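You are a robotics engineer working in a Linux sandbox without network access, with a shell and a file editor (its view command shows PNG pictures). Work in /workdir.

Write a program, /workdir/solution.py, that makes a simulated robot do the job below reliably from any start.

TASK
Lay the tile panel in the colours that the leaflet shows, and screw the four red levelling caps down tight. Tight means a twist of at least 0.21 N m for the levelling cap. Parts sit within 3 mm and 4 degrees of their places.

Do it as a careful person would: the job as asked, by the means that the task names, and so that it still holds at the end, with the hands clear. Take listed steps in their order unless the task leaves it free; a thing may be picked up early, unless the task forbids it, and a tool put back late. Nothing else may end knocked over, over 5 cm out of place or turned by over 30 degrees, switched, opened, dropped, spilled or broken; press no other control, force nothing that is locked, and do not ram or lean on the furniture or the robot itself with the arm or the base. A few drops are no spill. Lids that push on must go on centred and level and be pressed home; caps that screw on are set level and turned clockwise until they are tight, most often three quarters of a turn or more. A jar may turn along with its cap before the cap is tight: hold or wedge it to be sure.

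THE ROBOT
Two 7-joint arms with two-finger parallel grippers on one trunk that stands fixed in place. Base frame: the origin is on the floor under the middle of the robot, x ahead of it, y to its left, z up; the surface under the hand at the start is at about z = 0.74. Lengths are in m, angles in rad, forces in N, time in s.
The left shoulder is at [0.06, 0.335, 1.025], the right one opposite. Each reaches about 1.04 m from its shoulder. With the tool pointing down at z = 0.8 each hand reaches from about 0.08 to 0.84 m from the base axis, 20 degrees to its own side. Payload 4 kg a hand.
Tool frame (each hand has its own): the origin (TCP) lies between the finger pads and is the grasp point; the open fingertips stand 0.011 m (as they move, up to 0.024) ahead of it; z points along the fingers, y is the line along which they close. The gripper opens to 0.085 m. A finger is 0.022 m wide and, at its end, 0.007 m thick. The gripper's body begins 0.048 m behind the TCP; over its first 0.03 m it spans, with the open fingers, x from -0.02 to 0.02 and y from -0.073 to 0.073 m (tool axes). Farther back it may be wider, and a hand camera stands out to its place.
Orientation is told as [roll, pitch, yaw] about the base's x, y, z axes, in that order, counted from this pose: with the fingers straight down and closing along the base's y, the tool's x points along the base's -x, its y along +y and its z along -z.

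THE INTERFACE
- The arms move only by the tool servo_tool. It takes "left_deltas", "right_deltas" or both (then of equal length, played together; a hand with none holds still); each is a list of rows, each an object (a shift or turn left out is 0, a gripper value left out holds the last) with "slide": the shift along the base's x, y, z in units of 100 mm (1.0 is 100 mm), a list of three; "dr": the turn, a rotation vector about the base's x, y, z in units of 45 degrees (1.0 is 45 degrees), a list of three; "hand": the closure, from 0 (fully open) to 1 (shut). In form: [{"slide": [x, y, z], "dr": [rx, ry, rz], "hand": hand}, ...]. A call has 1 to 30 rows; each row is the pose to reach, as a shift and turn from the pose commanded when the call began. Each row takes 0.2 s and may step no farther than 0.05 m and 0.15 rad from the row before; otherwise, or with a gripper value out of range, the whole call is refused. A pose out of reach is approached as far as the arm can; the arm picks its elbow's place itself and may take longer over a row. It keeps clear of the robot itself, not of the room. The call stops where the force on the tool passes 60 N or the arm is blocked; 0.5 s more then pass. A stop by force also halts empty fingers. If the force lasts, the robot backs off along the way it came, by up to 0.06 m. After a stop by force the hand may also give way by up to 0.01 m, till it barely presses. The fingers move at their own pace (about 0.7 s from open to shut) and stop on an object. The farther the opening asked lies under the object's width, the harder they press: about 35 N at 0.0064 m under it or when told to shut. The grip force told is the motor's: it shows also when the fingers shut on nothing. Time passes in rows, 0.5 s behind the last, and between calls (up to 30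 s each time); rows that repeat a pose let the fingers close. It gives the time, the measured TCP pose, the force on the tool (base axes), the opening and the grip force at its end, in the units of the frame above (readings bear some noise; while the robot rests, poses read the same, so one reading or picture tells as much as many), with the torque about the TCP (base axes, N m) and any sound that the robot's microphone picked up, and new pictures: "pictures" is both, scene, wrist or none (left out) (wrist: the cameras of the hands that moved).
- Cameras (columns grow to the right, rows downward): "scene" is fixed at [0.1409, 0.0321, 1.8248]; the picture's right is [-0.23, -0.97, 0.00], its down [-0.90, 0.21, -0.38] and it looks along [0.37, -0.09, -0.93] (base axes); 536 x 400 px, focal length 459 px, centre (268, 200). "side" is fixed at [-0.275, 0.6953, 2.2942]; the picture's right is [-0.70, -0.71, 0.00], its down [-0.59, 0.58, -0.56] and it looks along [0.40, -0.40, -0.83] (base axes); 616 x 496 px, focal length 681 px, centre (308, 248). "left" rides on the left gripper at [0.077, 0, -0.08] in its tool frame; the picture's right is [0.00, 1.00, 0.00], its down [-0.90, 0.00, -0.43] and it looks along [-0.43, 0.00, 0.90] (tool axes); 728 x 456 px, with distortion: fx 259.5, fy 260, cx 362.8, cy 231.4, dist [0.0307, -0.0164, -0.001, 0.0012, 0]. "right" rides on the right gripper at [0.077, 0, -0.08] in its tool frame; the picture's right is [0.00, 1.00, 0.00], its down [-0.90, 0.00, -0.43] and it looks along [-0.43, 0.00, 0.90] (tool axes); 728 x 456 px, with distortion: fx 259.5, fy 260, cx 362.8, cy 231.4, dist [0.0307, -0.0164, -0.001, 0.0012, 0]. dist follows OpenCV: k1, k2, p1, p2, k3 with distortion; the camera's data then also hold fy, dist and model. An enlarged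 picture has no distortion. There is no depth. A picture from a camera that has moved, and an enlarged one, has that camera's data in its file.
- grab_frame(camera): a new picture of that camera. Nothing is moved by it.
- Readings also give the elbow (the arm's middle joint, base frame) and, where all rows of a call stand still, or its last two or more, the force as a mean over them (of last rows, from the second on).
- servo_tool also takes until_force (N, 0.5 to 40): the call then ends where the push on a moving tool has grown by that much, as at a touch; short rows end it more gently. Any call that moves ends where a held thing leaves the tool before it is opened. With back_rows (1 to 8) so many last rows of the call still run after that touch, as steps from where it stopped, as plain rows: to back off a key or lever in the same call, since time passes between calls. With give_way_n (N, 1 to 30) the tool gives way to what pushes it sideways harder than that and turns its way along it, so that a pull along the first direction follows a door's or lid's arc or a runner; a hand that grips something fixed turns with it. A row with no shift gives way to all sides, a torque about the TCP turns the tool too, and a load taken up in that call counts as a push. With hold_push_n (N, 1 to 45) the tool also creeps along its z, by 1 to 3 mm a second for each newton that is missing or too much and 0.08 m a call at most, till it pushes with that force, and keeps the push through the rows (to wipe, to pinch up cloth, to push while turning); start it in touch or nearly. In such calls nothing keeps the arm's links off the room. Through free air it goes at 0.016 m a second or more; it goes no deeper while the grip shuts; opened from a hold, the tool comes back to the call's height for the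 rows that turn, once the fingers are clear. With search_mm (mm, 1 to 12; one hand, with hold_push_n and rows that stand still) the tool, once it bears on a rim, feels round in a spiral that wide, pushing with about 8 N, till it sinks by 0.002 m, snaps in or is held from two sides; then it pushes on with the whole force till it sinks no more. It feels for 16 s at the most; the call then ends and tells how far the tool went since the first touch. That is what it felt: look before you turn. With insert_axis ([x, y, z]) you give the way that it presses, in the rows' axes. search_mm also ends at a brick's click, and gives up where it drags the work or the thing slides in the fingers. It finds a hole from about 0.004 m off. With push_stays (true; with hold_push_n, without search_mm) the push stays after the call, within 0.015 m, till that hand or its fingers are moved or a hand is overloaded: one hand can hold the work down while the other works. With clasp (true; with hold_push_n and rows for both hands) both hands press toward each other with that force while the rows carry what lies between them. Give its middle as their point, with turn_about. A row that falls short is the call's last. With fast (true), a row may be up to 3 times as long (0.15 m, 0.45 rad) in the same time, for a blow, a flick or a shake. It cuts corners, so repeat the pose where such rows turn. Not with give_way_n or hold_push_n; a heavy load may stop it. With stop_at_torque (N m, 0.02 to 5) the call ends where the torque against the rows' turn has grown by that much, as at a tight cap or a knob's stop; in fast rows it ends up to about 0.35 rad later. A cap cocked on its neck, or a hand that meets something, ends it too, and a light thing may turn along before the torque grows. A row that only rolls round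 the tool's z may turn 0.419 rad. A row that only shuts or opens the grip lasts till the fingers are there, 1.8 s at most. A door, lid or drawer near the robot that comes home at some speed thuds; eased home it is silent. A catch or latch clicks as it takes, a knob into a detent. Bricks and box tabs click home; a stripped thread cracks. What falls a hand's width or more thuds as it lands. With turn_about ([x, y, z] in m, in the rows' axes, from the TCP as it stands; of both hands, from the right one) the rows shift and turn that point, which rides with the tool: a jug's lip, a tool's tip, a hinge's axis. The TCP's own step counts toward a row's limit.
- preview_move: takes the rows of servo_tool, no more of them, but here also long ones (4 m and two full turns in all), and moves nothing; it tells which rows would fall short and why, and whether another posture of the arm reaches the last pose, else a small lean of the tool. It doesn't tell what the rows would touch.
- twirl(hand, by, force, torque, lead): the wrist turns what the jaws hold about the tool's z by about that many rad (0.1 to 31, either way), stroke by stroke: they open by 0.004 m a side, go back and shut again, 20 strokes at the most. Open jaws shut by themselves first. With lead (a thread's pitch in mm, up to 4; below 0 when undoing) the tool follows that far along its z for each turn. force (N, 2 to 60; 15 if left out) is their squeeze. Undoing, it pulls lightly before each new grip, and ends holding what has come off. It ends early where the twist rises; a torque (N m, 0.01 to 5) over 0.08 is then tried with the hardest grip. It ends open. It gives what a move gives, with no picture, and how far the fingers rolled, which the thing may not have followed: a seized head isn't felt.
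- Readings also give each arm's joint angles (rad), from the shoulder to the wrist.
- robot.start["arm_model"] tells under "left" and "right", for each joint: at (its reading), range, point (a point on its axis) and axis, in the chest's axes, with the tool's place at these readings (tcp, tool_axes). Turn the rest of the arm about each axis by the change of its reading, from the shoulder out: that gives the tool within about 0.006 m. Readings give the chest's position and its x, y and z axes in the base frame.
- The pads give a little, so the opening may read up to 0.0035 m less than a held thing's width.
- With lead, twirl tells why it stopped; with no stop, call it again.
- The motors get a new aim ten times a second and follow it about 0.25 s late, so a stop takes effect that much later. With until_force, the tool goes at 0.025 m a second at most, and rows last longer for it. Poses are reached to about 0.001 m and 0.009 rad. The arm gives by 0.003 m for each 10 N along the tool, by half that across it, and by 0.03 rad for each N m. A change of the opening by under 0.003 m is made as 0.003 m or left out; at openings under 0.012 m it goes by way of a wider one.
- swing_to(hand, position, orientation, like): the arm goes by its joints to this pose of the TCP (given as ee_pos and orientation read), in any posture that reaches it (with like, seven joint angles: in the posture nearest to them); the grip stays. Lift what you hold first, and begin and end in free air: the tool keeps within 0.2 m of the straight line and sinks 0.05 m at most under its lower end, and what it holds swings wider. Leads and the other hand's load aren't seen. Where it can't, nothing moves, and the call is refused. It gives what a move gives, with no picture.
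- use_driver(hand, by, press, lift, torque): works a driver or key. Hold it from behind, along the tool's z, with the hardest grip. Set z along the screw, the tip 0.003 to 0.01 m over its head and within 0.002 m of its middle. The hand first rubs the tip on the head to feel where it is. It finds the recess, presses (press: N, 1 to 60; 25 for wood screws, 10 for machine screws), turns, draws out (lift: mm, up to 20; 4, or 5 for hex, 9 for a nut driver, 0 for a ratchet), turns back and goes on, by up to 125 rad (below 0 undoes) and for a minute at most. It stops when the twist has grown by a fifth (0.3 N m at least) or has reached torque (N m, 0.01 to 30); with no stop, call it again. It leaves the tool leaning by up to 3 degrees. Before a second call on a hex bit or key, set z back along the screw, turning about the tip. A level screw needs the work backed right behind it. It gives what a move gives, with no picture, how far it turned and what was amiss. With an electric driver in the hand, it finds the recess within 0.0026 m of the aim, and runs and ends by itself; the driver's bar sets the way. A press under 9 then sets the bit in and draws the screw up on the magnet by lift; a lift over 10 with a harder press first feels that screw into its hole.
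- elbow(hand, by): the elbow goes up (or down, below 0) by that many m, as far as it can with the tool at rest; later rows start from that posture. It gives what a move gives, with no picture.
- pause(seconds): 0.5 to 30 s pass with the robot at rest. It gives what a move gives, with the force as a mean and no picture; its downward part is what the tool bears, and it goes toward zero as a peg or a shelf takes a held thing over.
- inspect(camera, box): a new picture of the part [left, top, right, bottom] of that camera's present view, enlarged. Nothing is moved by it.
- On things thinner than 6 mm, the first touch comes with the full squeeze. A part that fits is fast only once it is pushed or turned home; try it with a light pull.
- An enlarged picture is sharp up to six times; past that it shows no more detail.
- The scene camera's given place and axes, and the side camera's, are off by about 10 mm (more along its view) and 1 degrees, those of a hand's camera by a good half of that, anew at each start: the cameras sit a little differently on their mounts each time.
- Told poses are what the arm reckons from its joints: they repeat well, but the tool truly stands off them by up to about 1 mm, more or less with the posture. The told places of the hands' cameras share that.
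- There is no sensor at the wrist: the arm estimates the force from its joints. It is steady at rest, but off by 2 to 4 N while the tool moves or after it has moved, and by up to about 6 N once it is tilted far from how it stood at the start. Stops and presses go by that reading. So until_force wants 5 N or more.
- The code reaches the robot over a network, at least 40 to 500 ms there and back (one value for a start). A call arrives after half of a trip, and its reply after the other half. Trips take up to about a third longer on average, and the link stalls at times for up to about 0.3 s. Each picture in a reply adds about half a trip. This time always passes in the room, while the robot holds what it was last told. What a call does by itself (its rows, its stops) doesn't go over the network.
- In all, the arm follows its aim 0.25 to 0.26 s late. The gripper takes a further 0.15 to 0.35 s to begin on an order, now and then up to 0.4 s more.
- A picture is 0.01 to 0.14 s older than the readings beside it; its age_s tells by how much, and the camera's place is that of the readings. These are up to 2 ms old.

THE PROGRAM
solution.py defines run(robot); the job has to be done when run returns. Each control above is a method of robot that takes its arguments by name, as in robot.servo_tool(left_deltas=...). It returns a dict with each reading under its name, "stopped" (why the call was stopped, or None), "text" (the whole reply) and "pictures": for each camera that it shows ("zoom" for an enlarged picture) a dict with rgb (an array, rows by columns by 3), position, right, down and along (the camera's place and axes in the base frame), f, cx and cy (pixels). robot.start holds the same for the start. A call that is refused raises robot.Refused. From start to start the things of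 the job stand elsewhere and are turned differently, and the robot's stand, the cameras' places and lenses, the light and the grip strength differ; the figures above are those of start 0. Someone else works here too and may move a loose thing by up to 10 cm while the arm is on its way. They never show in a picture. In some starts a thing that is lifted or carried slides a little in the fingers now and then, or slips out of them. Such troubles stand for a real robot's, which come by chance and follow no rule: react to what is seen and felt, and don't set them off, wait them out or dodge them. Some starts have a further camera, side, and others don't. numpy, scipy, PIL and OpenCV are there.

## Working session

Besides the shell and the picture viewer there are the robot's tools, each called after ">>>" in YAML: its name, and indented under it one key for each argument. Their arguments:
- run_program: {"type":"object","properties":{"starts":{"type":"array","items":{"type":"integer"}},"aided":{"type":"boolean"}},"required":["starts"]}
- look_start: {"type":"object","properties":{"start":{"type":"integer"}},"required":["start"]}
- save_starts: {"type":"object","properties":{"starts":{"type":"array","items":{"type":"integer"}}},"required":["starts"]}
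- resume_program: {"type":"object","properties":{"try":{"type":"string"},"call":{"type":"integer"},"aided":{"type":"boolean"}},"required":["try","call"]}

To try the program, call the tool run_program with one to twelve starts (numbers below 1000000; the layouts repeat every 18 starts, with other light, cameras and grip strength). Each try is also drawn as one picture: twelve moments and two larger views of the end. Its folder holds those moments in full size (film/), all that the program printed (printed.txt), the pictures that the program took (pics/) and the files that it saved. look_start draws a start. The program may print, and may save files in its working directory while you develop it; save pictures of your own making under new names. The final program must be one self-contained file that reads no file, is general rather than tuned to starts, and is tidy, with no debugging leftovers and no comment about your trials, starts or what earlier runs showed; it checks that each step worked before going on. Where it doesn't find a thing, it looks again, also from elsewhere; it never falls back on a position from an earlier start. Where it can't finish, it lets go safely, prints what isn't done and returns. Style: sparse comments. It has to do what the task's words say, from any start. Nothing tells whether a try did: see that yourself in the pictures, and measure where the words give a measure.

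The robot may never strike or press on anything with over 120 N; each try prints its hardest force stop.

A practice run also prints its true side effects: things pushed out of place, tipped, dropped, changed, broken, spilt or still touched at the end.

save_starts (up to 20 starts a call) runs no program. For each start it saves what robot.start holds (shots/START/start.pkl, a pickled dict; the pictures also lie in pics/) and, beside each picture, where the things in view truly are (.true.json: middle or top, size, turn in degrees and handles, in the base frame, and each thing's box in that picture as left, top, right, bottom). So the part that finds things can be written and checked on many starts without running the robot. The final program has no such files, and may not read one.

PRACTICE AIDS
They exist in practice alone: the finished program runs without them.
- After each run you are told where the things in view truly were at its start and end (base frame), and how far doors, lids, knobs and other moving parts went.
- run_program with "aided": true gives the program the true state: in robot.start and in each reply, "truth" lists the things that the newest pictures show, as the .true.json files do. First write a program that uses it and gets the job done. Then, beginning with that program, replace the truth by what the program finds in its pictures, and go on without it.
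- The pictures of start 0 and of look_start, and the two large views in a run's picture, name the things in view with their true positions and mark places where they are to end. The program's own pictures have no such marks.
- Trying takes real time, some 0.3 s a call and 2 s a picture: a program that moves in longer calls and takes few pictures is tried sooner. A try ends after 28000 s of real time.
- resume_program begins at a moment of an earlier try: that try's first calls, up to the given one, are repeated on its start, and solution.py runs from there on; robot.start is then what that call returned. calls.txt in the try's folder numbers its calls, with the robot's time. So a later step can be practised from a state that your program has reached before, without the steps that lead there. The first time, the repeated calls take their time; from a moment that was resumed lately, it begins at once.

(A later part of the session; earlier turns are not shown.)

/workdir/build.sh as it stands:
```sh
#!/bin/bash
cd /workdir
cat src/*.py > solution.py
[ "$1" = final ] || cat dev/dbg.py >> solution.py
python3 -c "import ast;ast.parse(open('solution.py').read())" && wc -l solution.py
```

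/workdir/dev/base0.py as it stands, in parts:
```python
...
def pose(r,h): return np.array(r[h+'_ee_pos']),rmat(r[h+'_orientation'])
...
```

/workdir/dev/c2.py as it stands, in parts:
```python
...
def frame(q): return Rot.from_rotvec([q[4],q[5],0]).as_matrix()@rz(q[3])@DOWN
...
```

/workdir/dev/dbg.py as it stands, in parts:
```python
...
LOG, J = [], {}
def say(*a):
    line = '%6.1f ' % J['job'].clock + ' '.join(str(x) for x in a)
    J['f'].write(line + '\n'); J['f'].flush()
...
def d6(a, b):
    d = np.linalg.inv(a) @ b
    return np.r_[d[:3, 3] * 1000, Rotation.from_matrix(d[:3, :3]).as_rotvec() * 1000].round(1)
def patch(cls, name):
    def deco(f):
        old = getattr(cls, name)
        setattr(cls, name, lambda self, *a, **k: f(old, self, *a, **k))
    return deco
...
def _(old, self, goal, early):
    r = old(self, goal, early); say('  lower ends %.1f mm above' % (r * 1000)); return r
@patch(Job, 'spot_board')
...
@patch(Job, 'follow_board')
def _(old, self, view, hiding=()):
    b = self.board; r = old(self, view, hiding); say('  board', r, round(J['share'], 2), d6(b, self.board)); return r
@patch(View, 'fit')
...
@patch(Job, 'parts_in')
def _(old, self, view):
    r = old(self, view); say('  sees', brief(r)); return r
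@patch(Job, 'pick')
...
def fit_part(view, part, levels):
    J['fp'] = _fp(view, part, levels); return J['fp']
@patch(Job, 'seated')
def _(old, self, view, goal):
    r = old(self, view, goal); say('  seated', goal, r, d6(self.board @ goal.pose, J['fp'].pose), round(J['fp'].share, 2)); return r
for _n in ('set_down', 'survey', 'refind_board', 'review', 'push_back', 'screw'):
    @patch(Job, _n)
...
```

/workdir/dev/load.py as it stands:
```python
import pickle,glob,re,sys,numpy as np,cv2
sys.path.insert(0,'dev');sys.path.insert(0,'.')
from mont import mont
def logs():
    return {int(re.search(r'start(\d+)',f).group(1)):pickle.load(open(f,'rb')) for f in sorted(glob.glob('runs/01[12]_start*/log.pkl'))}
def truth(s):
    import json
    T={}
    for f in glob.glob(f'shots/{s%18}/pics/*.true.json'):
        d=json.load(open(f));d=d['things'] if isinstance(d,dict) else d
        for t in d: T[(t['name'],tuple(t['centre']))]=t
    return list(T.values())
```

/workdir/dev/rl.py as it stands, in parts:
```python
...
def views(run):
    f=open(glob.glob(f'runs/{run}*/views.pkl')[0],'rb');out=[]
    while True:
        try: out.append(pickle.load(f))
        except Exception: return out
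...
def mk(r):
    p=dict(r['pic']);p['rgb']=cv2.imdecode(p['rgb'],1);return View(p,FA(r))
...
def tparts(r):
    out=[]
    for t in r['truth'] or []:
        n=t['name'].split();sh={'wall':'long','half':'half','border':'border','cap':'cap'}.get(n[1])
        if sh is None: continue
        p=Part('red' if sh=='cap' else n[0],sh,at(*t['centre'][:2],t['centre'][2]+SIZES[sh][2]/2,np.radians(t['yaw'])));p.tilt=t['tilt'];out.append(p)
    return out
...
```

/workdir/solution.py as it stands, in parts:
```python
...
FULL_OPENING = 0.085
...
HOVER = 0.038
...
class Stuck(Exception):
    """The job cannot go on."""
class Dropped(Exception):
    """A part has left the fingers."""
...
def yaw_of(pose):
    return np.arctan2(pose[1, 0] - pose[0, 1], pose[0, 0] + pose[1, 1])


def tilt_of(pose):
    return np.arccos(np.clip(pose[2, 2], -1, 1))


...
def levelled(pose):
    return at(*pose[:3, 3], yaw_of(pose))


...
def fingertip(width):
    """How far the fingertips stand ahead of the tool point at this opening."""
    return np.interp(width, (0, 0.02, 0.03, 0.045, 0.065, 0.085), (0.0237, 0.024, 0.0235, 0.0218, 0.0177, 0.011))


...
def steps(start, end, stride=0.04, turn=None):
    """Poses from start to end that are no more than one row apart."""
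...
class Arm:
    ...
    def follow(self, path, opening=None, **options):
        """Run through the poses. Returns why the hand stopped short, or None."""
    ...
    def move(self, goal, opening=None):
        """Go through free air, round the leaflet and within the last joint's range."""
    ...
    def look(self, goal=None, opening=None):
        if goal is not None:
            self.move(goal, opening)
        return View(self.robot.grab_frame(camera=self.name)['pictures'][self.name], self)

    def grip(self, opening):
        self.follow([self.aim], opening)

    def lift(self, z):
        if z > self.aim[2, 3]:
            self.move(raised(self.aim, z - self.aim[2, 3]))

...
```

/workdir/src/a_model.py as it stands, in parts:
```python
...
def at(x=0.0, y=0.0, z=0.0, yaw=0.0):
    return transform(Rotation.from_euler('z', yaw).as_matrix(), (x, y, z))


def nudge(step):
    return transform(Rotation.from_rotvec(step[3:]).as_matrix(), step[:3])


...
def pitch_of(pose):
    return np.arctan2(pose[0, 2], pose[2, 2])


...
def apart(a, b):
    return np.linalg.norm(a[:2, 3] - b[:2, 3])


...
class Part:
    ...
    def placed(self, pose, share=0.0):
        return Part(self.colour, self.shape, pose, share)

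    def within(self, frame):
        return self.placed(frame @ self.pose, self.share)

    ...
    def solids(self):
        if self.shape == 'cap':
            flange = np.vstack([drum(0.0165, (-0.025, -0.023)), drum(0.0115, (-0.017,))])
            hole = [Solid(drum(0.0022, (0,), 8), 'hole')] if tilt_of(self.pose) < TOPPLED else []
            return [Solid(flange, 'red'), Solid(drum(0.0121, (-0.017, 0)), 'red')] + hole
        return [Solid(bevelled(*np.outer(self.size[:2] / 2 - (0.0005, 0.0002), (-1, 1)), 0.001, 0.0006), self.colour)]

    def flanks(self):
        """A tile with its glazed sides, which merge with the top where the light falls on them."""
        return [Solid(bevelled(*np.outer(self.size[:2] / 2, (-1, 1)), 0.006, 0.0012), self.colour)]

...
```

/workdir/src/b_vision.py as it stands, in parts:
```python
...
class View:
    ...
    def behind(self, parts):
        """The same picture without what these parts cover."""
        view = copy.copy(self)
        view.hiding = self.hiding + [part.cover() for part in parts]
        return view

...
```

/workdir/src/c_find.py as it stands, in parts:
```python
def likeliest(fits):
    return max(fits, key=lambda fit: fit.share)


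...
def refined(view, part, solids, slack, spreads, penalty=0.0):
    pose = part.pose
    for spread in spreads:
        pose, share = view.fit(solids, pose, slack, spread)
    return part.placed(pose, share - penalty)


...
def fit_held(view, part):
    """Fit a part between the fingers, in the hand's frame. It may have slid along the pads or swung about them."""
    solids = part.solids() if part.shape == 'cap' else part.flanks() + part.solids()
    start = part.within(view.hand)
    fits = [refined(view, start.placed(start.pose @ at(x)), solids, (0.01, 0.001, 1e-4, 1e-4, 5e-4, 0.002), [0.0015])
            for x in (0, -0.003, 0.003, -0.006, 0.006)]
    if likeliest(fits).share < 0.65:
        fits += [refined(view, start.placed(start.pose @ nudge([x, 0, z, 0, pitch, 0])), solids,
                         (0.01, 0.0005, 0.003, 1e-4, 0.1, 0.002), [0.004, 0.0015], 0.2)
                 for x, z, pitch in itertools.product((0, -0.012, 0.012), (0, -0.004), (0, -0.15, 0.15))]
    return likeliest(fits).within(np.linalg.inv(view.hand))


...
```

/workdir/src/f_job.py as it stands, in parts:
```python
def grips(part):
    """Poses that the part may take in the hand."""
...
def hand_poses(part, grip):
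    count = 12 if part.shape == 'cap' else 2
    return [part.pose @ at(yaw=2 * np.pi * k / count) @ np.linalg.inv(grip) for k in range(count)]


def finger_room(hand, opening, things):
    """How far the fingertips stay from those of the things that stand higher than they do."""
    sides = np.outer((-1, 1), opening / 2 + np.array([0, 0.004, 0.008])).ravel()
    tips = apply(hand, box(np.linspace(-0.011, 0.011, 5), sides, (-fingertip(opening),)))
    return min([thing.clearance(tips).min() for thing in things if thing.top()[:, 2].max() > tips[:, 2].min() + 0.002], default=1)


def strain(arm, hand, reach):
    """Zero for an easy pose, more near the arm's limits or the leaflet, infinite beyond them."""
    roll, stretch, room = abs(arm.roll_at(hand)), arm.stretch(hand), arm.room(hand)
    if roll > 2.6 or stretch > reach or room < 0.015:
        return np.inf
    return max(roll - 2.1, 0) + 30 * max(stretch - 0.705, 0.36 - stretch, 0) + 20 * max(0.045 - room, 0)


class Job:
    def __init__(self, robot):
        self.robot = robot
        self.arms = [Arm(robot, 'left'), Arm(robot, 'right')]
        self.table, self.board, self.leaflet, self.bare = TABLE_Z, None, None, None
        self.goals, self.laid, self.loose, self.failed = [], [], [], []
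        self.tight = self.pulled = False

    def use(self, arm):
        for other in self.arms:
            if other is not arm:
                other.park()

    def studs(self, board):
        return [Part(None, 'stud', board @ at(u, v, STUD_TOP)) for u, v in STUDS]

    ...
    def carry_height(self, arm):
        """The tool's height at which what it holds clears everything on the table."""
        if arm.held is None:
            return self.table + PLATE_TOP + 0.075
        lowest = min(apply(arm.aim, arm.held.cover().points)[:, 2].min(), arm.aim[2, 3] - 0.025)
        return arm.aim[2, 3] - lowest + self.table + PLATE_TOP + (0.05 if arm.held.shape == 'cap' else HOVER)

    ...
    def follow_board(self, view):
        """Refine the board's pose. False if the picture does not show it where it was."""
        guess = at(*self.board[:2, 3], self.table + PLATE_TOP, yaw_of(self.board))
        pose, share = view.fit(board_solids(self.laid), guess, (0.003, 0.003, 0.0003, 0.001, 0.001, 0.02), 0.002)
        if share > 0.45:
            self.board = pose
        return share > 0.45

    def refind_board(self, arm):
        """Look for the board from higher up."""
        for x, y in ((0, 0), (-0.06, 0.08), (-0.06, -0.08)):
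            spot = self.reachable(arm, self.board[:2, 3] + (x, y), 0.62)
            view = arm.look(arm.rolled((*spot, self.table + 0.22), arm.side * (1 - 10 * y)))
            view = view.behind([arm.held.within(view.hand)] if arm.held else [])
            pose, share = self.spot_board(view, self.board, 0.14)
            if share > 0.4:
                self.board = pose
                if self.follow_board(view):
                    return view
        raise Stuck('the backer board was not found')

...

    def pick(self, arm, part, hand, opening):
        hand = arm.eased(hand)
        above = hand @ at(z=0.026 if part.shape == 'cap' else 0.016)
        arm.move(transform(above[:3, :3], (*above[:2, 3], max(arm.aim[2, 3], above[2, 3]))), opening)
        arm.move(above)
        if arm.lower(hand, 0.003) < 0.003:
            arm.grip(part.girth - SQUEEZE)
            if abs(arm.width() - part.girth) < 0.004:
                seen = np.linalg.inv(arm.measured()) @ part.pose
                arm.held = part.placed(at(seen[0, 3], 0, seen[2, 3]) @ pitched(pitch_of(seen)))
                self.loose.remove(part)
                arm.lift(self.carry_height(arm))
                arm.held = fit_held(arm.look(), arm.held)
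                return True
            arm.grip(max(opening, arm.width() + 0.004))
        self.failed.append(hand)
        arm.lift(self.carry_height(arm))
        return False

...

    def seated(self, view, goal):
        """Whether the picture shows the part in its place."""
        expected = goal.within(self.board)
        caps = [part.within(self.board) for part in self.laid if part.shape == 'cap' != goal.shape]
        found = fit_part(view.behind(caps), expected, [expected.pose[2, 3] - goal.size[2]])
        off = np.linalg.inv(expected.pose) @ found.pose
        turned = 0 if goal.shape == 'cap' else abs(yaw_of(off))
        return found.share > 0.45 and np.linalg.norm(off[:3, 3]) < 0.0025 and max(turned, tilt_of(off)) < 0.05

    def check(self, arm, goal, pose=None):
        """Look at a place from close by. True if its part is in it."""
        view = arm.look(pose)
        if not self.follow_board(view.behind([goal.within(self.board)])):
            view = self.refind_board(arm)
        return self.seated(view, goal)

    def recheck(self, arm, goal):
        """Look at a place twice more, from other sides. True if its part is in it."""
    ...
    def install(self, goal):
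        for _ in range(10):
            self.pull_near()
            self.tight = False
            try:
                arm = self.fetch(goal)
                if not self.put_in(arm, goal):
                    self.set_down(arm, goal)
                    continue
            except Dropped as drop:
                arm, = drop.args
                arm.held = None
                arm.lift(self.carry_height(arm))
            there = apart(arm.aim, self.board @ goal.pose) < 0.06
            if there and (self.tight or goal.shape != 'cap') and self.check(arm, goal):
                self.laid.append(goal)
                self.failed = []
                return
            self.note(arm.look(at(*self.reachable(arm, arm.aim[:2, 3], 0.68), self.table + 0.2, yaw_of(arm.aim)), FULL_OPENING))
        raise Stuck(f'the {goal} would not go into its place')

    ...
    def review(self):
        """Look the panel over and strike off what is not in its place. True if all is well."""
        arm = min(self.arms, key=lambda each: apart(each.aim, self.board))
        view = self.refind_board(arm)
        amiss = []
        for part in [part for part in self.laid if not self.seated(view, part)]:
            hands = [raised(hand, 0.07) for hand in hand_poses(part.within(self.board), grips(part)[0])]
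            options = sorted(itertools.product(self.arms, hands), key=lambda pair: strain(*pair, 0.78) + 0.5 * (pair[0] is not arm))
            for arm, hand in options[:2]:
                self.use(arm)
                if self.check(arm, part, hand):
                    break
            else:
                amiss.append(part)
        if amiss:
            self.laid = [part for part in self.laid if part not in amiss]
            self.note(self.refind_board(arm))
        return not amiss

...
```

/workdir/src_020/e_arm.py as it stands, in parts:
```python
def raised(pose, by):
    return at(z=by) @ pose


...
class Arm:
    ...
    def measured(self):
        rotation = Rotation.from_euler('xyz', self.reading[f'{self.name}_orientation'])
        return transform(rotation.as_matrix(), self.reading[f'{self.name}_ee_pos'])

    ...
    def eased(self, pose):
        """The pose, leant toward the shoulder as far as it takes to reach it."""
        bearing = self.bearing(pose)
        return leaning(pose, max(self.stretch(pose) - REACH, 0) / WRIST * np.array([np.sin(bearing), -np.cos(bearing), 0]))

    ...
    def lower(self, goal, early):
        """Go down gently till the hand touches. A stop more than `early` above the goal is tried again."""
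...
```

```bash
cd /workdir; cat > dev/w6.py <<'E'
exec(open('dev/rl.py').read())
D=[]
for run in sorted(sum((glob.glob('runs/'+p) for p in ('014*','016*','020*')),[])):
    V=views(run[5:])
    for r in V:
        if r['who'] in('pick','hover') and r['held'] and r['held'][1]!='cap':
            v=mk(r);T=[t for t in tparts(r) if apart(t.pose,v.hand)<0.05 and t.pose[2,3]>0.79]
            if not T: continue
            if r['who']=='pick': h=Part(*r['held'])
            D.append((run[5:],r['i'],v,h,T[0]))
if __name__=='__main__':
  E=[]
  for run,i,v,h,t in D:
    g=fit_held(v,h);tp=(np.linalg.inv(v.hand)@at(*t.pose[:3,3]))[:3,3]*1000;e=g.pose[:3,3]*1000-tp;E.append((*e,g.share))
    if abs(e[0])>1.5 or abs(e[2])>2 or g.share<0.68: print(run,i,t,'tilt',t.tilt,'true',tp.round(1),'prior',(h.pose[:3,3]*1000).round(1),'err',e.round(1),'pitch %.3f q%.2f'%(pitch_of(g.pose),g.share))
  print(len(E),np.sqrt((np.array(E)**2).mean(0)).round(2))
E
python3 dev/w6.py; grep -h -B1 -A0 "view.*check" runs/020*/trace.txt | grep -o "ends.*" | sort | uniq -c | sort -k3 -n | tr '\n' ';' | sed 's/ mm above//g; s/  */ /g'
```

```text
014_start204 40 white long tile tilt 0 true [ 35.5   0.  -15.7] prior [ 35.    0.  -16.3] err [-1.7  0.2 -0.5] pitch 0.002 q0.75
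014_start210 33 yellow long tile tilt 0 true [ 21.    0.2 -17.3] prior [ 20.   0. -17.] err [-1.6  0.1  0.3] pitch 0.004 q0.77
014_start210 37 green half tile tilt 0 true [  0.5  -0.1 -17.1] prior [ -0.1   0.  -16.8] err [-0.7  0.4  0.3] pitch -0.002 q0.64
016_start222 25 white long tile tilt 0 true [ 35.7  -0.5 -17.7] prior [ 34.6   0.  -17.5] err [-2.1  0.7  0.2] pitch 0.007 q0.74
016_start222 40 green half tile tilt 0 true [ -0.4   0.5 -17.6] prior [  0.1   0.  -17.5] err [ 0.5 -0.1  0.1] pitch -0.001 q0.67
016_start223 29 white long tile tilt 21 true [  0.9   0.2 -16.8] prior [ -0.   0. -17.] err [ 1.8  0.1 -0.1] pitch -0.001 q0.66
016_start223 30 white long tile tilt 1 true [  2.7  -0.1 -17.5] prior [ -0.   0. -17.] err [1.  0.3 0.5] pitch -0.001 q0.65
016_start223 47 green half tile tilt 0 true [ -0.7  -0.2 -17. ] prior [  0.2   0.  -16.6] err [0.4 0.7 0.4] pitch 0.003 q0.56
016_start223 48 green half tile tilt 0 true [ -1.6   0.4 -17.1] prior [  0.2   0.  -16.6] err [1.1 0.2 0.5] pitch 0.003 q0.57
016_start223 68 blue border tile tilt 0 true [-33.2   0.5 -19.4] prior [-34.8   0.  -19.3] err [-1.6 -0.1  0.1] pitch -0.002 q0.76
016_start228 42 green long tile tilt 0 true [ 35.4  -1.1 -16.4] prior [ 34.8   0.  -16.7] err [-1.4  1.  -0.4] pitch -0.002 q0.67
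016_start228 43 green long tile tilt 0 true [ 35.1   0.3 -16.4] prior [ 34.8   0.  -16.7] err [-1.5 -0.1 -0.3] pitch -0.002 q0.70
016_start231 36 green half tile tilt 1 true [ -8.5   0.3 -17.9] prior [ -8.5   0.  -18.2] err [ 2.6 -1.1 -2.9] pitch -0.117 q0.53
016_start231 37 green half tile tilt 3 true [ -8.6   0.3 -18.3] prior [ -8.5   0.  -18.2] err [ 1.2 -0.8  0.2] pitch -0.103 q0.45
016_start231 45 green long tile tilt 0 true [-19.4  -0.6 -16.4] prior [-20.2   0.  -17.2] err [ 0.8  0.5 -0.8] pitch 0.000 q0.65
016_start231 49 blue border tile tilt 0 true [  0.4   0.  -18.5] prior [ -0.4   0.  -18.7] err [ 2.  -0.1 -0.2] pitch -0.001 q0.82
020_start217 27 white half tile tilt 0 true [ -9.4   0.6 -17.6] prior [ -9.6   0.  -16.9] err [ 0.5 -0.8  0.6] pitch 0.002 q0.59
020_start217 30 yellow long tile tilt 0 true [-19.6  -0.2 -17.3] prior [-19.7   0.  -16.4] err [0.5 0.3 0.9] pitch -0.002 q0.68
020_start217 35 green half tile tilt 0 true [ -9.6   0.3 -17.2] prior [ -9.8   0.  -16.8] err [ 0.8 -0.8  0.3] pitch 0.003 q0.56
020_start218 16 green long tile tilt 0 true [  0.8  -0.  -18.1] prior [ -0.2   0.  -16.8] err [-0.5  0.6  1.3] pitch 0.002 q0.68
020_start218 17 green long tile tilt 0 true [  0.3  -0.  -16.5] prior [ -0.2   0.  -16.8] err [ 1.   0.4 -0.3] pitch 0.002 q0.67
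020_start218 21 white long tile tilt 4 true [ 10.3  -0.  -21. ] prior [  9.9   0.  -17. ] err [ 1.1  0.3 -0.5] pitch 0.070 q0.65
020_start218 22 white long tile tilt 0 true [ 10.6   0.1 -21.3] prior [  9.9   0.  -17. ] err [0.8 0.2 0.2] pitch 0.073 q0.66
020_start218 36 white half tile tilt 0 true [  0.   -0.1 -17.7] prior [  0.5   0.  -16.6] err [-0.6 -0.3  1.1] pitch -0.000 q0.55
020_start218 37 white half tile tilt 0 true [ -0.2  -0.2 -17. ] prior [  0.5   0.  -16.6] err [0.2 0.1 0.4] pitch 0.000 q0.52
020_start220 28 white half tile tilt 0 true [ -0.4   0.8 -16.4] prior [  0.    0.  -16.7] err [-0.2 -0.8 -0.3] pitch 0.004 q0.65
020_start220 29 white half tile tilt 0 true [ -0.5   0.4 -16.5] prior [  0.    0.  -16.7] err [ 0.  -0.5 -0.2] pitch 0.004 q0.66
020_start220 37 green half tile tilt 0 true [ -1.    1.4 -16.4] prior [ -0.5   0.  -16.5] err [ 1.1 -1.9 -0.1] pitch 0.002 q0.58
020_start221 24 white half tile tilt 0 true [  0.6   0.5 -17.2] prior [  0.1   0.  -16.9] err [-0.5 -0.4  0.3] pitch 0.005 q0.68
020_start221 34 green half tile tilt 0 true [  1.1   1.  -16.3] prior [  0.4   0.  -16.6] err [-0.5 -0.8 -0.3] pitch 0.000 q0.67
020_start221 35 green half tile tilt 0 true [  1.6   0.9 -16.5] prior [  0.4   0.  -16.6] err [-0.3 -1.  -0.1] pitch 0.000 q0.56
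020_start224 30 white half tile tilt 0 true [ -0.5   0.1 -17.2] prior [  0.   0. -17.] err [ 2.3  0.1 -1.4] pitch 0.008 q0.60
020_start224 37 green half tile tilt 0 true [  0.5  -0.7 -17.1] prior [  0.    0.  -16.8] err [-0.5  0.9  0.3] pitch 0.002 q0.66
020_start224 41 green half tile tilt 21 true [  4.4   1.4 -19.7] prior [ -0.3   0.  -17.3] err [-1.4 -1.1  2.4] pitch -0.000 q0.57
020_start224 42 green half tile tilt 6 true [  6.1   0.2 -18.7] prior [ -0.3   0.  -17.3] err [-0.8 -0.2 -3.6] pitch 0.008 q0.58
020_start225 25 white half tile tilt 0 true [ -7.9   0.2 -19.5] prior [-10.3   0.  -17.1] err [-3.7 -0.5  2.4] pitch 0.003 q0.66
020_start225 28 white half tile tilt 13 true [  1.6   0.8 -19.3] prior [  0.2   0.  -17. ] err [-1.6 -0.9  2.2] pitch 0.001 q0.64
020_start225 48 blue border tile tilt 0 true [ -0.8   0.2 -19.7] prior [ -0.4   0.  -18.9] err [ 1.7 -0.6  0.7] pitch 0.002 q0.84
020_start225 49 blue border tile tilt 0 true [ -1.    0.4 -19.7] prior [ -0.4   0.  -18.9] err [ 1.9 -0.9  0.7] pitch 0.002 q0.73
228 [0.77 0.55 0.74 0.81]
 1 ends 0.9; 1 ends 1.2; 1 ends 1.5; 1 ends 1.7; 1 ends 1.9; 3 ends 2.1; 3 ends 2.2; 2 ends 2.3; 1 ends 4.4; 1 ends 4.7; 3 ends 5.2; 1 ends 5.3; 2 ends 5.5; 2 ends 5.6; 2 ends 5.7; 3 ends 5.8; 3 ends 5.9; 2 ends 6.0; 1 ends 6.2; 1 ends 6.3; 2 ends 6.4; 1 ends 6.5; 2 ends 6.6; 1 ends 6.7; 1 ends 7.0; 1 ends 7.1; 1 ends 7.4;
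```

```bash
cd /workdir; cat > dev/w7.py <<'E'
__name__='x';exec(open('dev/w6.py').read())
from multiprocessing import Pool
def work(k):
    run,i,v,h,t=D[k];start=h.within(v.hand);out={}
    for name,S in (('top',h.solids()),('fl',h.flanks()),('both',h.flanks()+h.solids())):
        a=[refined(v,start.placed(start.pose@at(x)),S,(0.01,0.001,1e-4,1e-4,5e-4,0.002),[0.0015]) for x in (0,-0.003,0.003,-0.006,0.006)]
        b=[refined(v,start.placed(start.pose@nudge([x,0,z,0,p,0])),S,(0.01,0.0005,0.003,1e-4,0.1,0.002),[0.004,0.0015]) for x,z,p in itertools.product((0,-0.012,0.012),(0,-0.004),(0,-0.15,0.15))]
        tp=(np.linalg.inv(v.hand)@at(*t.pose[:3,3]))[:3,3]*1000
        f=lambda g:(*((np.linalg.inv(v.hand)@g.pose)[:3,3]*1000-tp),g.share,pitch_of(np.linalg.inv(v.hand)@g.pose))
        out[name]=([f(g) for g in a],[f(g) for g in b])
    return run,i,str(t),t.tilt,out
import __main__;__main__.work=work;work.__module__='__main__'
pickle.dump([work(k) for k in range(int(sys.argv[1]),len(D),4)],open('dev/held%s.pkl'%sys.argv[1],'wb'))
E
nproc; for k in 0 1 2 3; do OMP_NUM_THREADS=1 python3 dev/w7.py $k & done; wait
cat > dev/w8.py <<'E'
import pickle,numpy as np
np.set_printoptions(suppress=True,linewidth=170)
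R=sum((pickle.load(open('dev/held%d.pkl'%k,'rb')) for k in range(4)),[])
for models in (['both'],['top','fl'],['top','fl','both']):
  for thr,pen in ((0.65,0.2),(0.75,0.2),(0.85,0.15),(0.85,0.25),(0,1)):
    E=[]
    for run,i,n,tilt,o in R:
        c=[x for m in models for x in o[m][0]];b=max(c,key=lambda x:x[3])
        if b[3]<thr:
            f=max([x for m in models for x in o[m][1]],key=lambda x:x[3])
            if f[3]-pen>b[3]: b=f
        E.append(b)
    E=np.array(E);print(models,thr,pen,np.sqrt((E[:,:3]**2).mean(0)).round(2),np.sort(abs(E[:,0]))[-6:].round(1),np.sort(abs(E[:,2]))[-5:].round(1),'q',np.percentile(E[:,3],[0,10,50]).round(2),(abs(E[:,4])>0.03).sum())
E
python3 dev/w8.py
```

```text
2Traceback (most recent call last):
  File "/workdir/dev/w8.py", line 3, in <module>
    R=sum((pickle.load(open('dev/held%d.pkl'%k,'rb')) for k in range(4)),[])
  File "/workdir/dev/w8.py", line 3, in <genexpr>
    R=sum((pickle.load(open('dev/held%d.pkl'%k,'rb')) for k in range(4)),[])
                       ~~~~^^^^^^^^^^^^^^^^^^^^^^^^^
FileNotFoundError: [Errno 2] No such file or directory: 'dev/held1.pkl'
```

```bash
cd /workdir; free -g | head -2; for k in 1 2 3; do [ -f dev/held$k.pkl ] || python3 dev/w7.py $k; done; python3 dev/w8.py
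```

```text
               total        used        free      shared  buff/cache   available
Mem:               3           0           3           0           0           3
['both'] 0.65 0.2 [0.77 0.55 0.74] [1.9 2.  2.1 2.3 2.6 3.7] [2.2 2.4 2.4 2.9 3.6] q [0.45 0.67 0.82] 6
['both'] 0.75 0.2 [0.77 0.55 0.79] [2.  2.1 2.3 2.6 2.6 3.7] [2.4 2.4 2.9 3.2 3.6] q [0.45 0.7  0.82] 6
['both'] 0.85 0.15 [0.82 0.55 0.95] [2.3 2.4 2.4 2.6 2.6 3.7] [2.6 2.7 2.9 3.2 3.6] q [0.56 0.72 0.84] 9
['both'] 0.85 0.25 [0.76 0.55 0.68] [1.8 1.9 2.  2.1 3.  3.7] [1.6 1.6 2.2 2.4 2.4] q [0.45 0.67 0.82] 6
['both'] 0 1 [0.78 0.55 0.82] [1.9 2.  2.1 2.5 3.  3.7] [2.4 2.5 2.6 4.  4.4] q [0.45 0.66 0.82] 2
['top', 'fl'] 0.65 0.2 [0.91 0.55 0.7 ] [2.2 2.3 3.7 3.8 4.  5.8] [1.6 2.2 2.4 2.4 2.5] q [0.55 0.75 0.86] 6
['top', 'fl'] 0.75 0.2 [0.96 0.54 0.8 ] [2.5 2.8 3.7 3.8 4.  5.8] [2.4 2.4 2.5 2.5 3. ] q [0.55 0.78 0.87] 8
['top', 'fl'] 0.85 0.15 [0.98 0.56 0.96] [2.5 2.5 2.8 3.7 4.  5.8] [2.5 2.6 2.8 3.  3.3] q [0.63 0.81 0.89] 8
['top', 'fl'] 0.85 0.25 [0.93 0.55 0.73] [2.5 2.8 3.7 3.8 4.  5.8] [2.2 2.3 2.4 2.4 2.5] q [0.55 0.76 0.86] 6
['top', 'fl'] 0 1 [0.92 0.55 0.82] [2.3 2.5 3.7 3.8 4.  5.8] [2.4 2.5 2.6 4.  4.4] q [0.53 0.74 0.85] 2
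['top', 'fl', 'both'] 0.65 0.2 [0.91 0.55 0.7 ] [2.2 2.3 3.7 3.8 4.  5.8] [1.6 2.2 2.4 2.4 2.5] q [0.55 0.75 0.86] 6
['top', 'fl', 'both'] 0.75 0.2 [0.96 0.54 0.8 ] [2.5 2.8 3.7 3.8 4.  5.8] [2.4 2.4 2.5 2.5 3. ] q [0.55 0.78 0.87] 8
['top', 'fl', 'both'] 0.85 0.15 [0.91 0.55 0.98] [2.4 2.5 2.5 2.8 3.7 4. ] [2.6 2.8 3.  3.3 3.6] q [0.63 0.81 0.89] 8
['top', 'fl', 'both'] 0.85 0.25 [0.93 0.55 0.73] [2.5 2.8 3.7 3.8 4.  5.8] [2.2 2.3 2.4 2.4 2.5] q [0.55 0.76 0.86] 6
['top', 'fl', 'both'] 0 1 [0.92 0.55 0.82] [2.3 2.5 3.7 3.8 4.  5.8] [2.4 2.5 2.6 4.  4.4] q [0.53 0.74 0.85] 2
```

```bash
cd /workdir; python3 - <<'E'
def sub(f,a,b,n=1):
    s=open(f).read();assert s.count(a)==n,(f,a,s.count(a));open(f,'w').write(s.replace(a,b))
sub('src/c_find.py','likeliest(fits).share < 0.65','likeliest(fits).share < 0.75')
sub('src/c_find.py','[0.004, 0.0015], 0.2)','[0.004, 0.0015], 0.25)')
f='src/f_job.py'
sub(f,'''    def pick(self, arm, part, hand, opening):
        hand = arm.eased(hand)
''','''    def pick(self, arm, part, hand, opening):
        """Take the part, reaching a little deeper after each miss."""
        depth = 0.0015 * min(sum(apart(tried, hand) < 0.03 for tried in self.failed), 3)
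        hand = arm.eased(raised(hand, -depth))
''')
sub(f,'''        if arm.lower(hand, 0.003) < 0.003:
''','''        if arm.lower(hand, 0.003 + depth) < 0.003 + depth:
''')
sub(f,'''np.linalg.inv(arm.measured()) @ part.pose
''','''np.linalg.inv(arm.measured()) @ raised(part.pose, -depth)
''')
sub(f,'''            if there and (self.tight or goal.shape != 'cap') and self.check(arm, goal):
                self.laid.append(goal)
                self.failed = []
                return
''','''            if there and (self.tight or goal.shape != 'cap') and (self.check(arm, goal) or self.recheck(arm, goal)):
                self.laid.append(goal)
                self.failed = []
                return
            self.use(arm)
''')
s=open(f).read()
a=s.index('        amiss = []\n');b=s.index('        if amiss:')
s=s[:a]+'''        amiss = [part for part in self.laid if not self.seated(view, part)]
        amiss = [part for part in amiss if not self.recheck(arm, part)]
'''+s[b:]
open(f,'w').write(s)
E
sed -n '/def recheck/,$p' src/f_job.py
```

```text
    def recheck(self, arm, goal):
        """Look at a place twice more, from other sides. True if its part is in it."""
        hands = [raised(hand, 0.07) for hand in hand_poses(goal.within(self.board), grips(goal)[0])]
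        options = sorted(itertools.product(self.arms, hands), key=lambda pair: strain(*pair, 0.78) + 2 * (pair[0] is not arm))
        for arm, hand in options[:2]:
            self.use(arm)
            if self.check(arm, goal, hand):
                return True
        return False

    def install(self, goal):
        for _ in range(10):
            self.pull_near()
            self.tight = False
            try:
                arm = self.fetch(goal)
                if not self.put_in(arm, goal):
                    self.set_down(arm, goal)
                    continue
            except Dropped as drop:
                arm, = drop.args
                arm.held = None
                arm.lift(self.carry_height(arm))
            there = apart(arm.aim, self.board @ goal.pose) < 0.06
            if there and (self.tight or goal.shape != 'cap') and (self.check(arm, goal) or self.recheck(arm, goal)):
                self.laid.append(goal)
                self.failed = []
                return
            self.use(arm)
            self.note(arm.look(at(*self.reachable(arm, arm.aim[:2, 3], 0.68), self.table + 0.2, yaw_of(arm.aim)), FULL_OPENING))
        raise Stuck(f'the {goal} would not go into its place')

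    # Moving the board

    def shortfall(self, spare):
        """The shift along one of the board's axes that brings every empty place within reach."""
        axes = np.vstack([self.board[:3, :2].T, -self.board[:3, :2].T])
        toward = axes[np.argmin(axes[:, 0])] * (1, 1, 0)
        for distance in np.arange(0, 0.16, 0.01):
            board = at(*toward * (distance - spare)) @ self.board
            if all(any(self.seat_cost(arm, goal, grip, board) < 2 for arm in self.arms for grip in grips(goal))
                   for goal in self.goals if goal not in self.laid):
                return toward * (distance + 0.01) * (distance > 0)
        raise Stuck('the board is out of reach')

    def pull_near(self, spare=0.0):
        """Pull the board by its batten till an arm reaches every empty place."""
        holds = [at(u, BATTEN_Y, fingertip(BATTEN_WIDTH), yaw) for u in (0, -0.066, 0.066, -0.15, 0.15) for yaw in (0, np.pi)]
        opening = BATTEN_WIDTH + 0.01
        for _ in range(6):
            shift = self.shortfall(spare)
            if not shift.any():
                return
            arm, hold = min(itertools.product(self.arms, holds),
                            key=lambda pair: strain(pair[0], self.board @ pair[1], 0.75) + 3 * abs(pair[1][0, 3]))
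            self.use(arm)
            if self.follow_board(arm.look(raised(levelled(self.board @ hold), 0.055), opening)):
                hand = arm.eased(levelled(self.board @ hold))
                arm.move(raised(hand, 0.015))
                arm.lower(raised(hand, -0.003), 0.006)
                arm.grip(0)
                if abs(arm.width() - BATTEN_WIDTH) < 0.004:
                    arm.follow(steps(arm.aim, at(*shift) @ arm.aim, 0.005))
                    self.board = at(*(arm.measured() - hand)[:2, 3]) @ self.board
                    arm.follow(steps(arm.aim, at(*(arm.measured() - arm.aim)[:2, 3]) @ arm.aim))
                arm.grip(opening)
                arm.lift(self.carry_height(arm))
            self.refind_board(arm)
            self.pulled = True
        raise Stuck('the board could not be pulled within reach')

    def push_back(self, home):
        """Push the board back to where it stood, with the open fingers against its edge."""
        for _ in range(3):
            axes = np.vstack([self.board[:3, :2].T, -self.board[:3, :2].T]) * (1, 1, 0)
            away = axes[np.argmax(axes[:, 0])]
            distance = away @ (home - self.board)[:3, 3]
            if distance < 0.015:
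                return
            spot = self.board[:3, 3] - away * (abs(self.board[:3, :2].T @ away) @ PLATE_HALF + 0.025)
            height, ahead = self.table + 0.01 + fingertip(FULL_OPENING), at(*away * (distance + 0.018))
            hands = [at(*spot[:2], height, np.arctan2(away[1], away[0]) + yaw) for yaw in (0, np.pi)]
            arm, hand = min(itertools.product(self.arms, hands), key=lambda pair: strain(pair[0], ahead @ pair[1], 0.75))
            self.use(arm)
            arm.move(raised(hand, 0.09), FULL_OPENING)
            arm.move(raised(hand, 0.025))
            if arm.lower(hand, 0.006) < 0.006:
                arm.follow(steps(arm.aim, ahead @ arm.aim, 0.005), until_force=35)
                self.board = at(*(arm.measured() - hand)[:2, 3] - away[:2] * 0.014) @ self.board
                arm.move(at(*away * -0.02) @ arm.aim)
            arm.lift(self.carry_height(arm))
            self.refind_board(arm)

    # The whole job

    def review(self):
        """Look the panel over and strike off what is not in its place. True if all is well."""
        arm = min(self.arms, key=lambda each: apart(each.aim, self.board))
        view = self.refind_board(arm)
        amiss = [part for part in self.laid if not self.seated(view, part)]
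        amiss = [part for part in amiss if not self.recheck(arm, part)]
        if amiss:
            self.laid = [part for part in self.laid if part not in amiss]
            self.note(self.refind_board(arm))
        return not amiss

    def work(self):
        self.prepare()
        home = self.board
        self.pull_near(spare=0.005)
        for goals in (self.goals[:len(SEATS)], self.goals):
            for _ in range(3):
                for goal in goals:
                    if goal not in self.laid:
                        self.install(goal)
                if self.review():
                    break
        if self.pulled:
            self.push_back(home)

    def stand_clear(self):
        for arm in self.arms:
            if arm.held:
                part, arm.held = arm.held, None
                arm.lower(raised(arm.aim, self.table + 0.02 - arm.aim[2, 3]), 0.2)
                arm.grip(part.girth + 0.006)
            arm.lift(self.carry_height(arm))
            arm.park()


def run(robot):
    job = Job(robot)
    try:
        job.work()
    except (Stuck, robot.Refused) as trouble:
        print(f'Stopped: {trouble}.')
    job.stand_clear()
    missing = [str(goal) for goal in job.goals if goal not in job.laid]
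    if missing or not job.goals:
        print('Not done:', ', '.join(missing) or 'the whole panel')
    else:
        print('The panel is laid and its four caps are tight.')
```

```bash
cd /workdir; python3 - <<'E'
def sub(f,a,b,n=1):
    s=open(f).read();assert s.count(a)==n,(f,a,s.count(a));open(f,'w').write(s.replace(a,b))
f='src/f_job.py'
s=open(f).read()
a=s.index('    def seated(self');b=s.index('    def install(self')
s=s[:a]+'''    def near_seat(self, view, goal):
        """The part as the picture shows it at or near its place, in that place's frame."""
        expected = goal.within(self.board)
        caps = [part.within(self.board) for part in self.laid if part.shape == 'cap' and goal.shape != 'cap']
        found = fit_part(view.behind(caps), expected, [expected.pose[2, 3] - goal.size[2]])
        return found.within(np.linalg.inv(expected.pose))

    def sweep(self, goal, offset):
        """Push a tile that rides on the edge of its place into it, with shut fingers just above its neighbours."""
        seat, (x, y) = levelled(self.board @ goal.pose), goal.size[:2] / 2
        rims = [at(yaw=k * np.pi) @ rim for k in (0, 1) for side in (-1, 1)
                for rim in (at(x, side * 0.005), at(side * x / 2, y, 0, np.pi / 2))]
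        tall = self.studs(self.board) + [part.within(self.board) for part in self.laid]
        options = []
        for arm, rim, yaw in itertools.product(self.arms, rims, (0, np.pi)):
            overhang = (np.linalg.inv(rim) @ offset @ rim)[0, 3]
            start, end = (seat @ rim @ at(0.01 + gap, 0, fingertip(0) + 0.001, yaw) for gap in (overhang + 0.007, 0))
            if overhang > 0.001 and min(finger_room(hand, 0, tall) for hand in (start, end)) > 0.002:
                options.append((strain(arm, start, 0.745) + apart(arm.aim, start) - 1000 * overhang, arm, start, end))
        cost, arm, start, end = min(options, key=lambda option: option[0], default=[np.inf] * 4)
        if np.isfinite(cost):
            self.use(arm)
            arm.move(raised(start, 0.055), 0)
            arm.move(raised(start, 0.015))
            if arm.lower(start, 0.003) < 0.003:
                arm.follow(steps(arm.aim, end, 0.0016), until_force=9)
            arm.lift(self.carry_height(arm))

    def settle(self, arm, goal):
        """Look at a place from several sides, and help a tile in that is nearly there. True once the part is in it."""
        hands = [raised(hand, 0.07) for hand in hand_poses(goal.within(self.board), grips(goal)[0])]
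        stances = sorted(itertools.product(self.arms, hands), key=lambda pair: strain(*pair, 0.78) + 2 * (pair[0] is not arm))
        here = [(arm, None)] if apart(arm.aim, hands[0]) < 0.06 else []
        for arm, hand in here + stances[:2] + stances[:1]:
            self.use(arm)
            view = arm.look(hand, FULL_OPENING)
            if not self.follow_board(view.behind([goal.within(self.board)])):
                view = self.refind_board(arm)
            found = self.near_seat(view, goal)
            if seated(found):
                return True
            if goal.shape != 'cap' and found.share > 0.55 and abs(found.pose - np.eye(4)).max() < 0.3:
                self.sweep(goal, found.pose)
            elif hand is not None and found.share < 0.3:
                break
        return False

'''+s[b:]
open(f,'w').write(s)
sub(f,'''class Job:''','''def seated(part):
    """Whether a part, given in the frame of its place, is in it."""
    turned = 0 if part.shape == 'cap' else abs(yaw_of(part.pose))
    return part.share > 0.45 and np.linalg.norm(part.pose[:3, 3]) < 0.0025 and max(turned, tilt_of(part.pose)) < 0.05


class Job:''')
sub(f,'''            there = apart(arm.aim, self.board @ goal.pose) < 0.06
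            if there and (self.tight or goal.shape != 'cap') and (self.check(arm, goal) or self.recheck(arm, goal)):''','''            last = arm.aim
            if apart(last, self.board @ goal.pose) < 0.06 and (self.tight or goal.shape != 'cap') and self.settle(arm, goal):''')
sub(f,'''arm.aim[:2, 3], 0.68), self.table + 0.2, yaw_of(arm.aim)), FULL''','''last[:2, 3], 0.68), self.table + 0.2, yaw_of(last)), FULL''')
sub(f,'''        amiss = [part for part in self.laid if not self.seated(view, part)]
        amiss = [part for part in amiss if not self.recheck(arm, part)]
''','''        doubtful = [part for part in self.laid if not seated(self.near_seat(view, part))]
        amiss = [part for part in doubtful if not self.settle(arm, part)]
''')
sub(f,'''        """Look for the board from higher up."""
''','''        """Look for the board from higher up."""
        self.use(arm)
''')
f='dev/dbg.py'
sub(f,'''def _(old, self, view, hiding=()):
    b = self.board; r = old(self, view, hiding)''','''def _(old, self, view):
    b = self.board; r = old(self, view)''')
sub(f,'''@patch(Job, 'seated')
def _(old, self, view, goal):
    r = old(self, view, goal); say('  seated', goal, r, d6(self.board @ goal.pose, J['fp'].pose), round(J['fp'].share, 2)); return r''','''@patch(Job, 'near_seat')
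def _(old, self, view, goal):
    r = old(self, view, goal)
    T = [t for t in J['truth'] or [] if t['name'].startswith(goal.colour) and np.hypot(*(t['centre'][:2] - (self.board @ goal.pose)[:2, 3])) < 0.03]
    tr = ''
    if T and goal.shape != 'cap':
        d = d6(self.board @ goal.pose, at(*T[0]['centre'][:2], T[0]['centre'][2] + 0.006)); tr = 'TRUE %s tilt %s' % (d[:3], T[0]['tilt'])
    say('  seated', goal, seated(r), d6(np.eye(4), r.pose), round(r.share, 2), tr); return r''')
sub(f,"'push_back', 'screw')","'push_back', 'screw', 'sweep')")
E
cat > dev/perturb.py <<'E'
PR = np.random.default_rng(5); PD = set()
@patch(Job, 'hover')
def _(old, self, arm, goal):
    hand = old(self, arm, goal)
    if hand is None or goal.shape == 'cap' or id(goal) in PD: return hand
    PD.add(id(goal)); seat = self.board @ goal.pose
    global PR
    PR = np.random.default_rng(int(seat[0, 3] * 1e6))
    a = PR.uniform(0, 2 * np.pi); drop = PR.random() < 0.4; d = PR.uniform(0.003, 0.009 if drop else 0.0055); yaw = PR.normal() * 0.025
    hand = seat @ at(d * np.cos(a), d * np.sin(a), 0, yaw) @ np.linalg.inv(seat) @ hand
    say('PERTURB', 'drop' if drop else 'low', round(d * np.cos(a) * 1000, 1), round(d * np.sin(a) * 1000, 1), round(yaw, 3))
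    if drop:
        arm.move(raised(hand, HOVER)); arm.held = None; arm.grip(goal.girth + 0.01); raise Dropped(arm)
    return hand
@patch(Job, 'install')
def _(old, self, goal):
    if goal.shape == 'cap': raise Stuck('test ends')
    return old(self, goal)
E
./build.sh; cat dev/perturb.py >> solution.py; cat dev/sm.sh
```

```text
1469 solution.py
#!/bin/bash
# compact summary of a run's trace: only what is unusual
for d in /workdir/runs/$1*; do echo "## $(basename $d): $(tail -n3 $d/printed.txt | tr '\n' ' ' | cut -c1-200)"
grep -E "DROPPED|seated.*False|picked False|set_down|survey|refind|shortfall|review ->|push_back|board False|out of reach|blocked|force" $d/trace.txt | grep -v "^ *[0-9.]* *view" | cut -c1-${2:-110} | awk '{k=$2; if(k=="set_down"||k=="survey"||k=="refind_board"){printf "%s@%d ",k,$1} else print "\n"$0}' | grep -v '^$'; done
```

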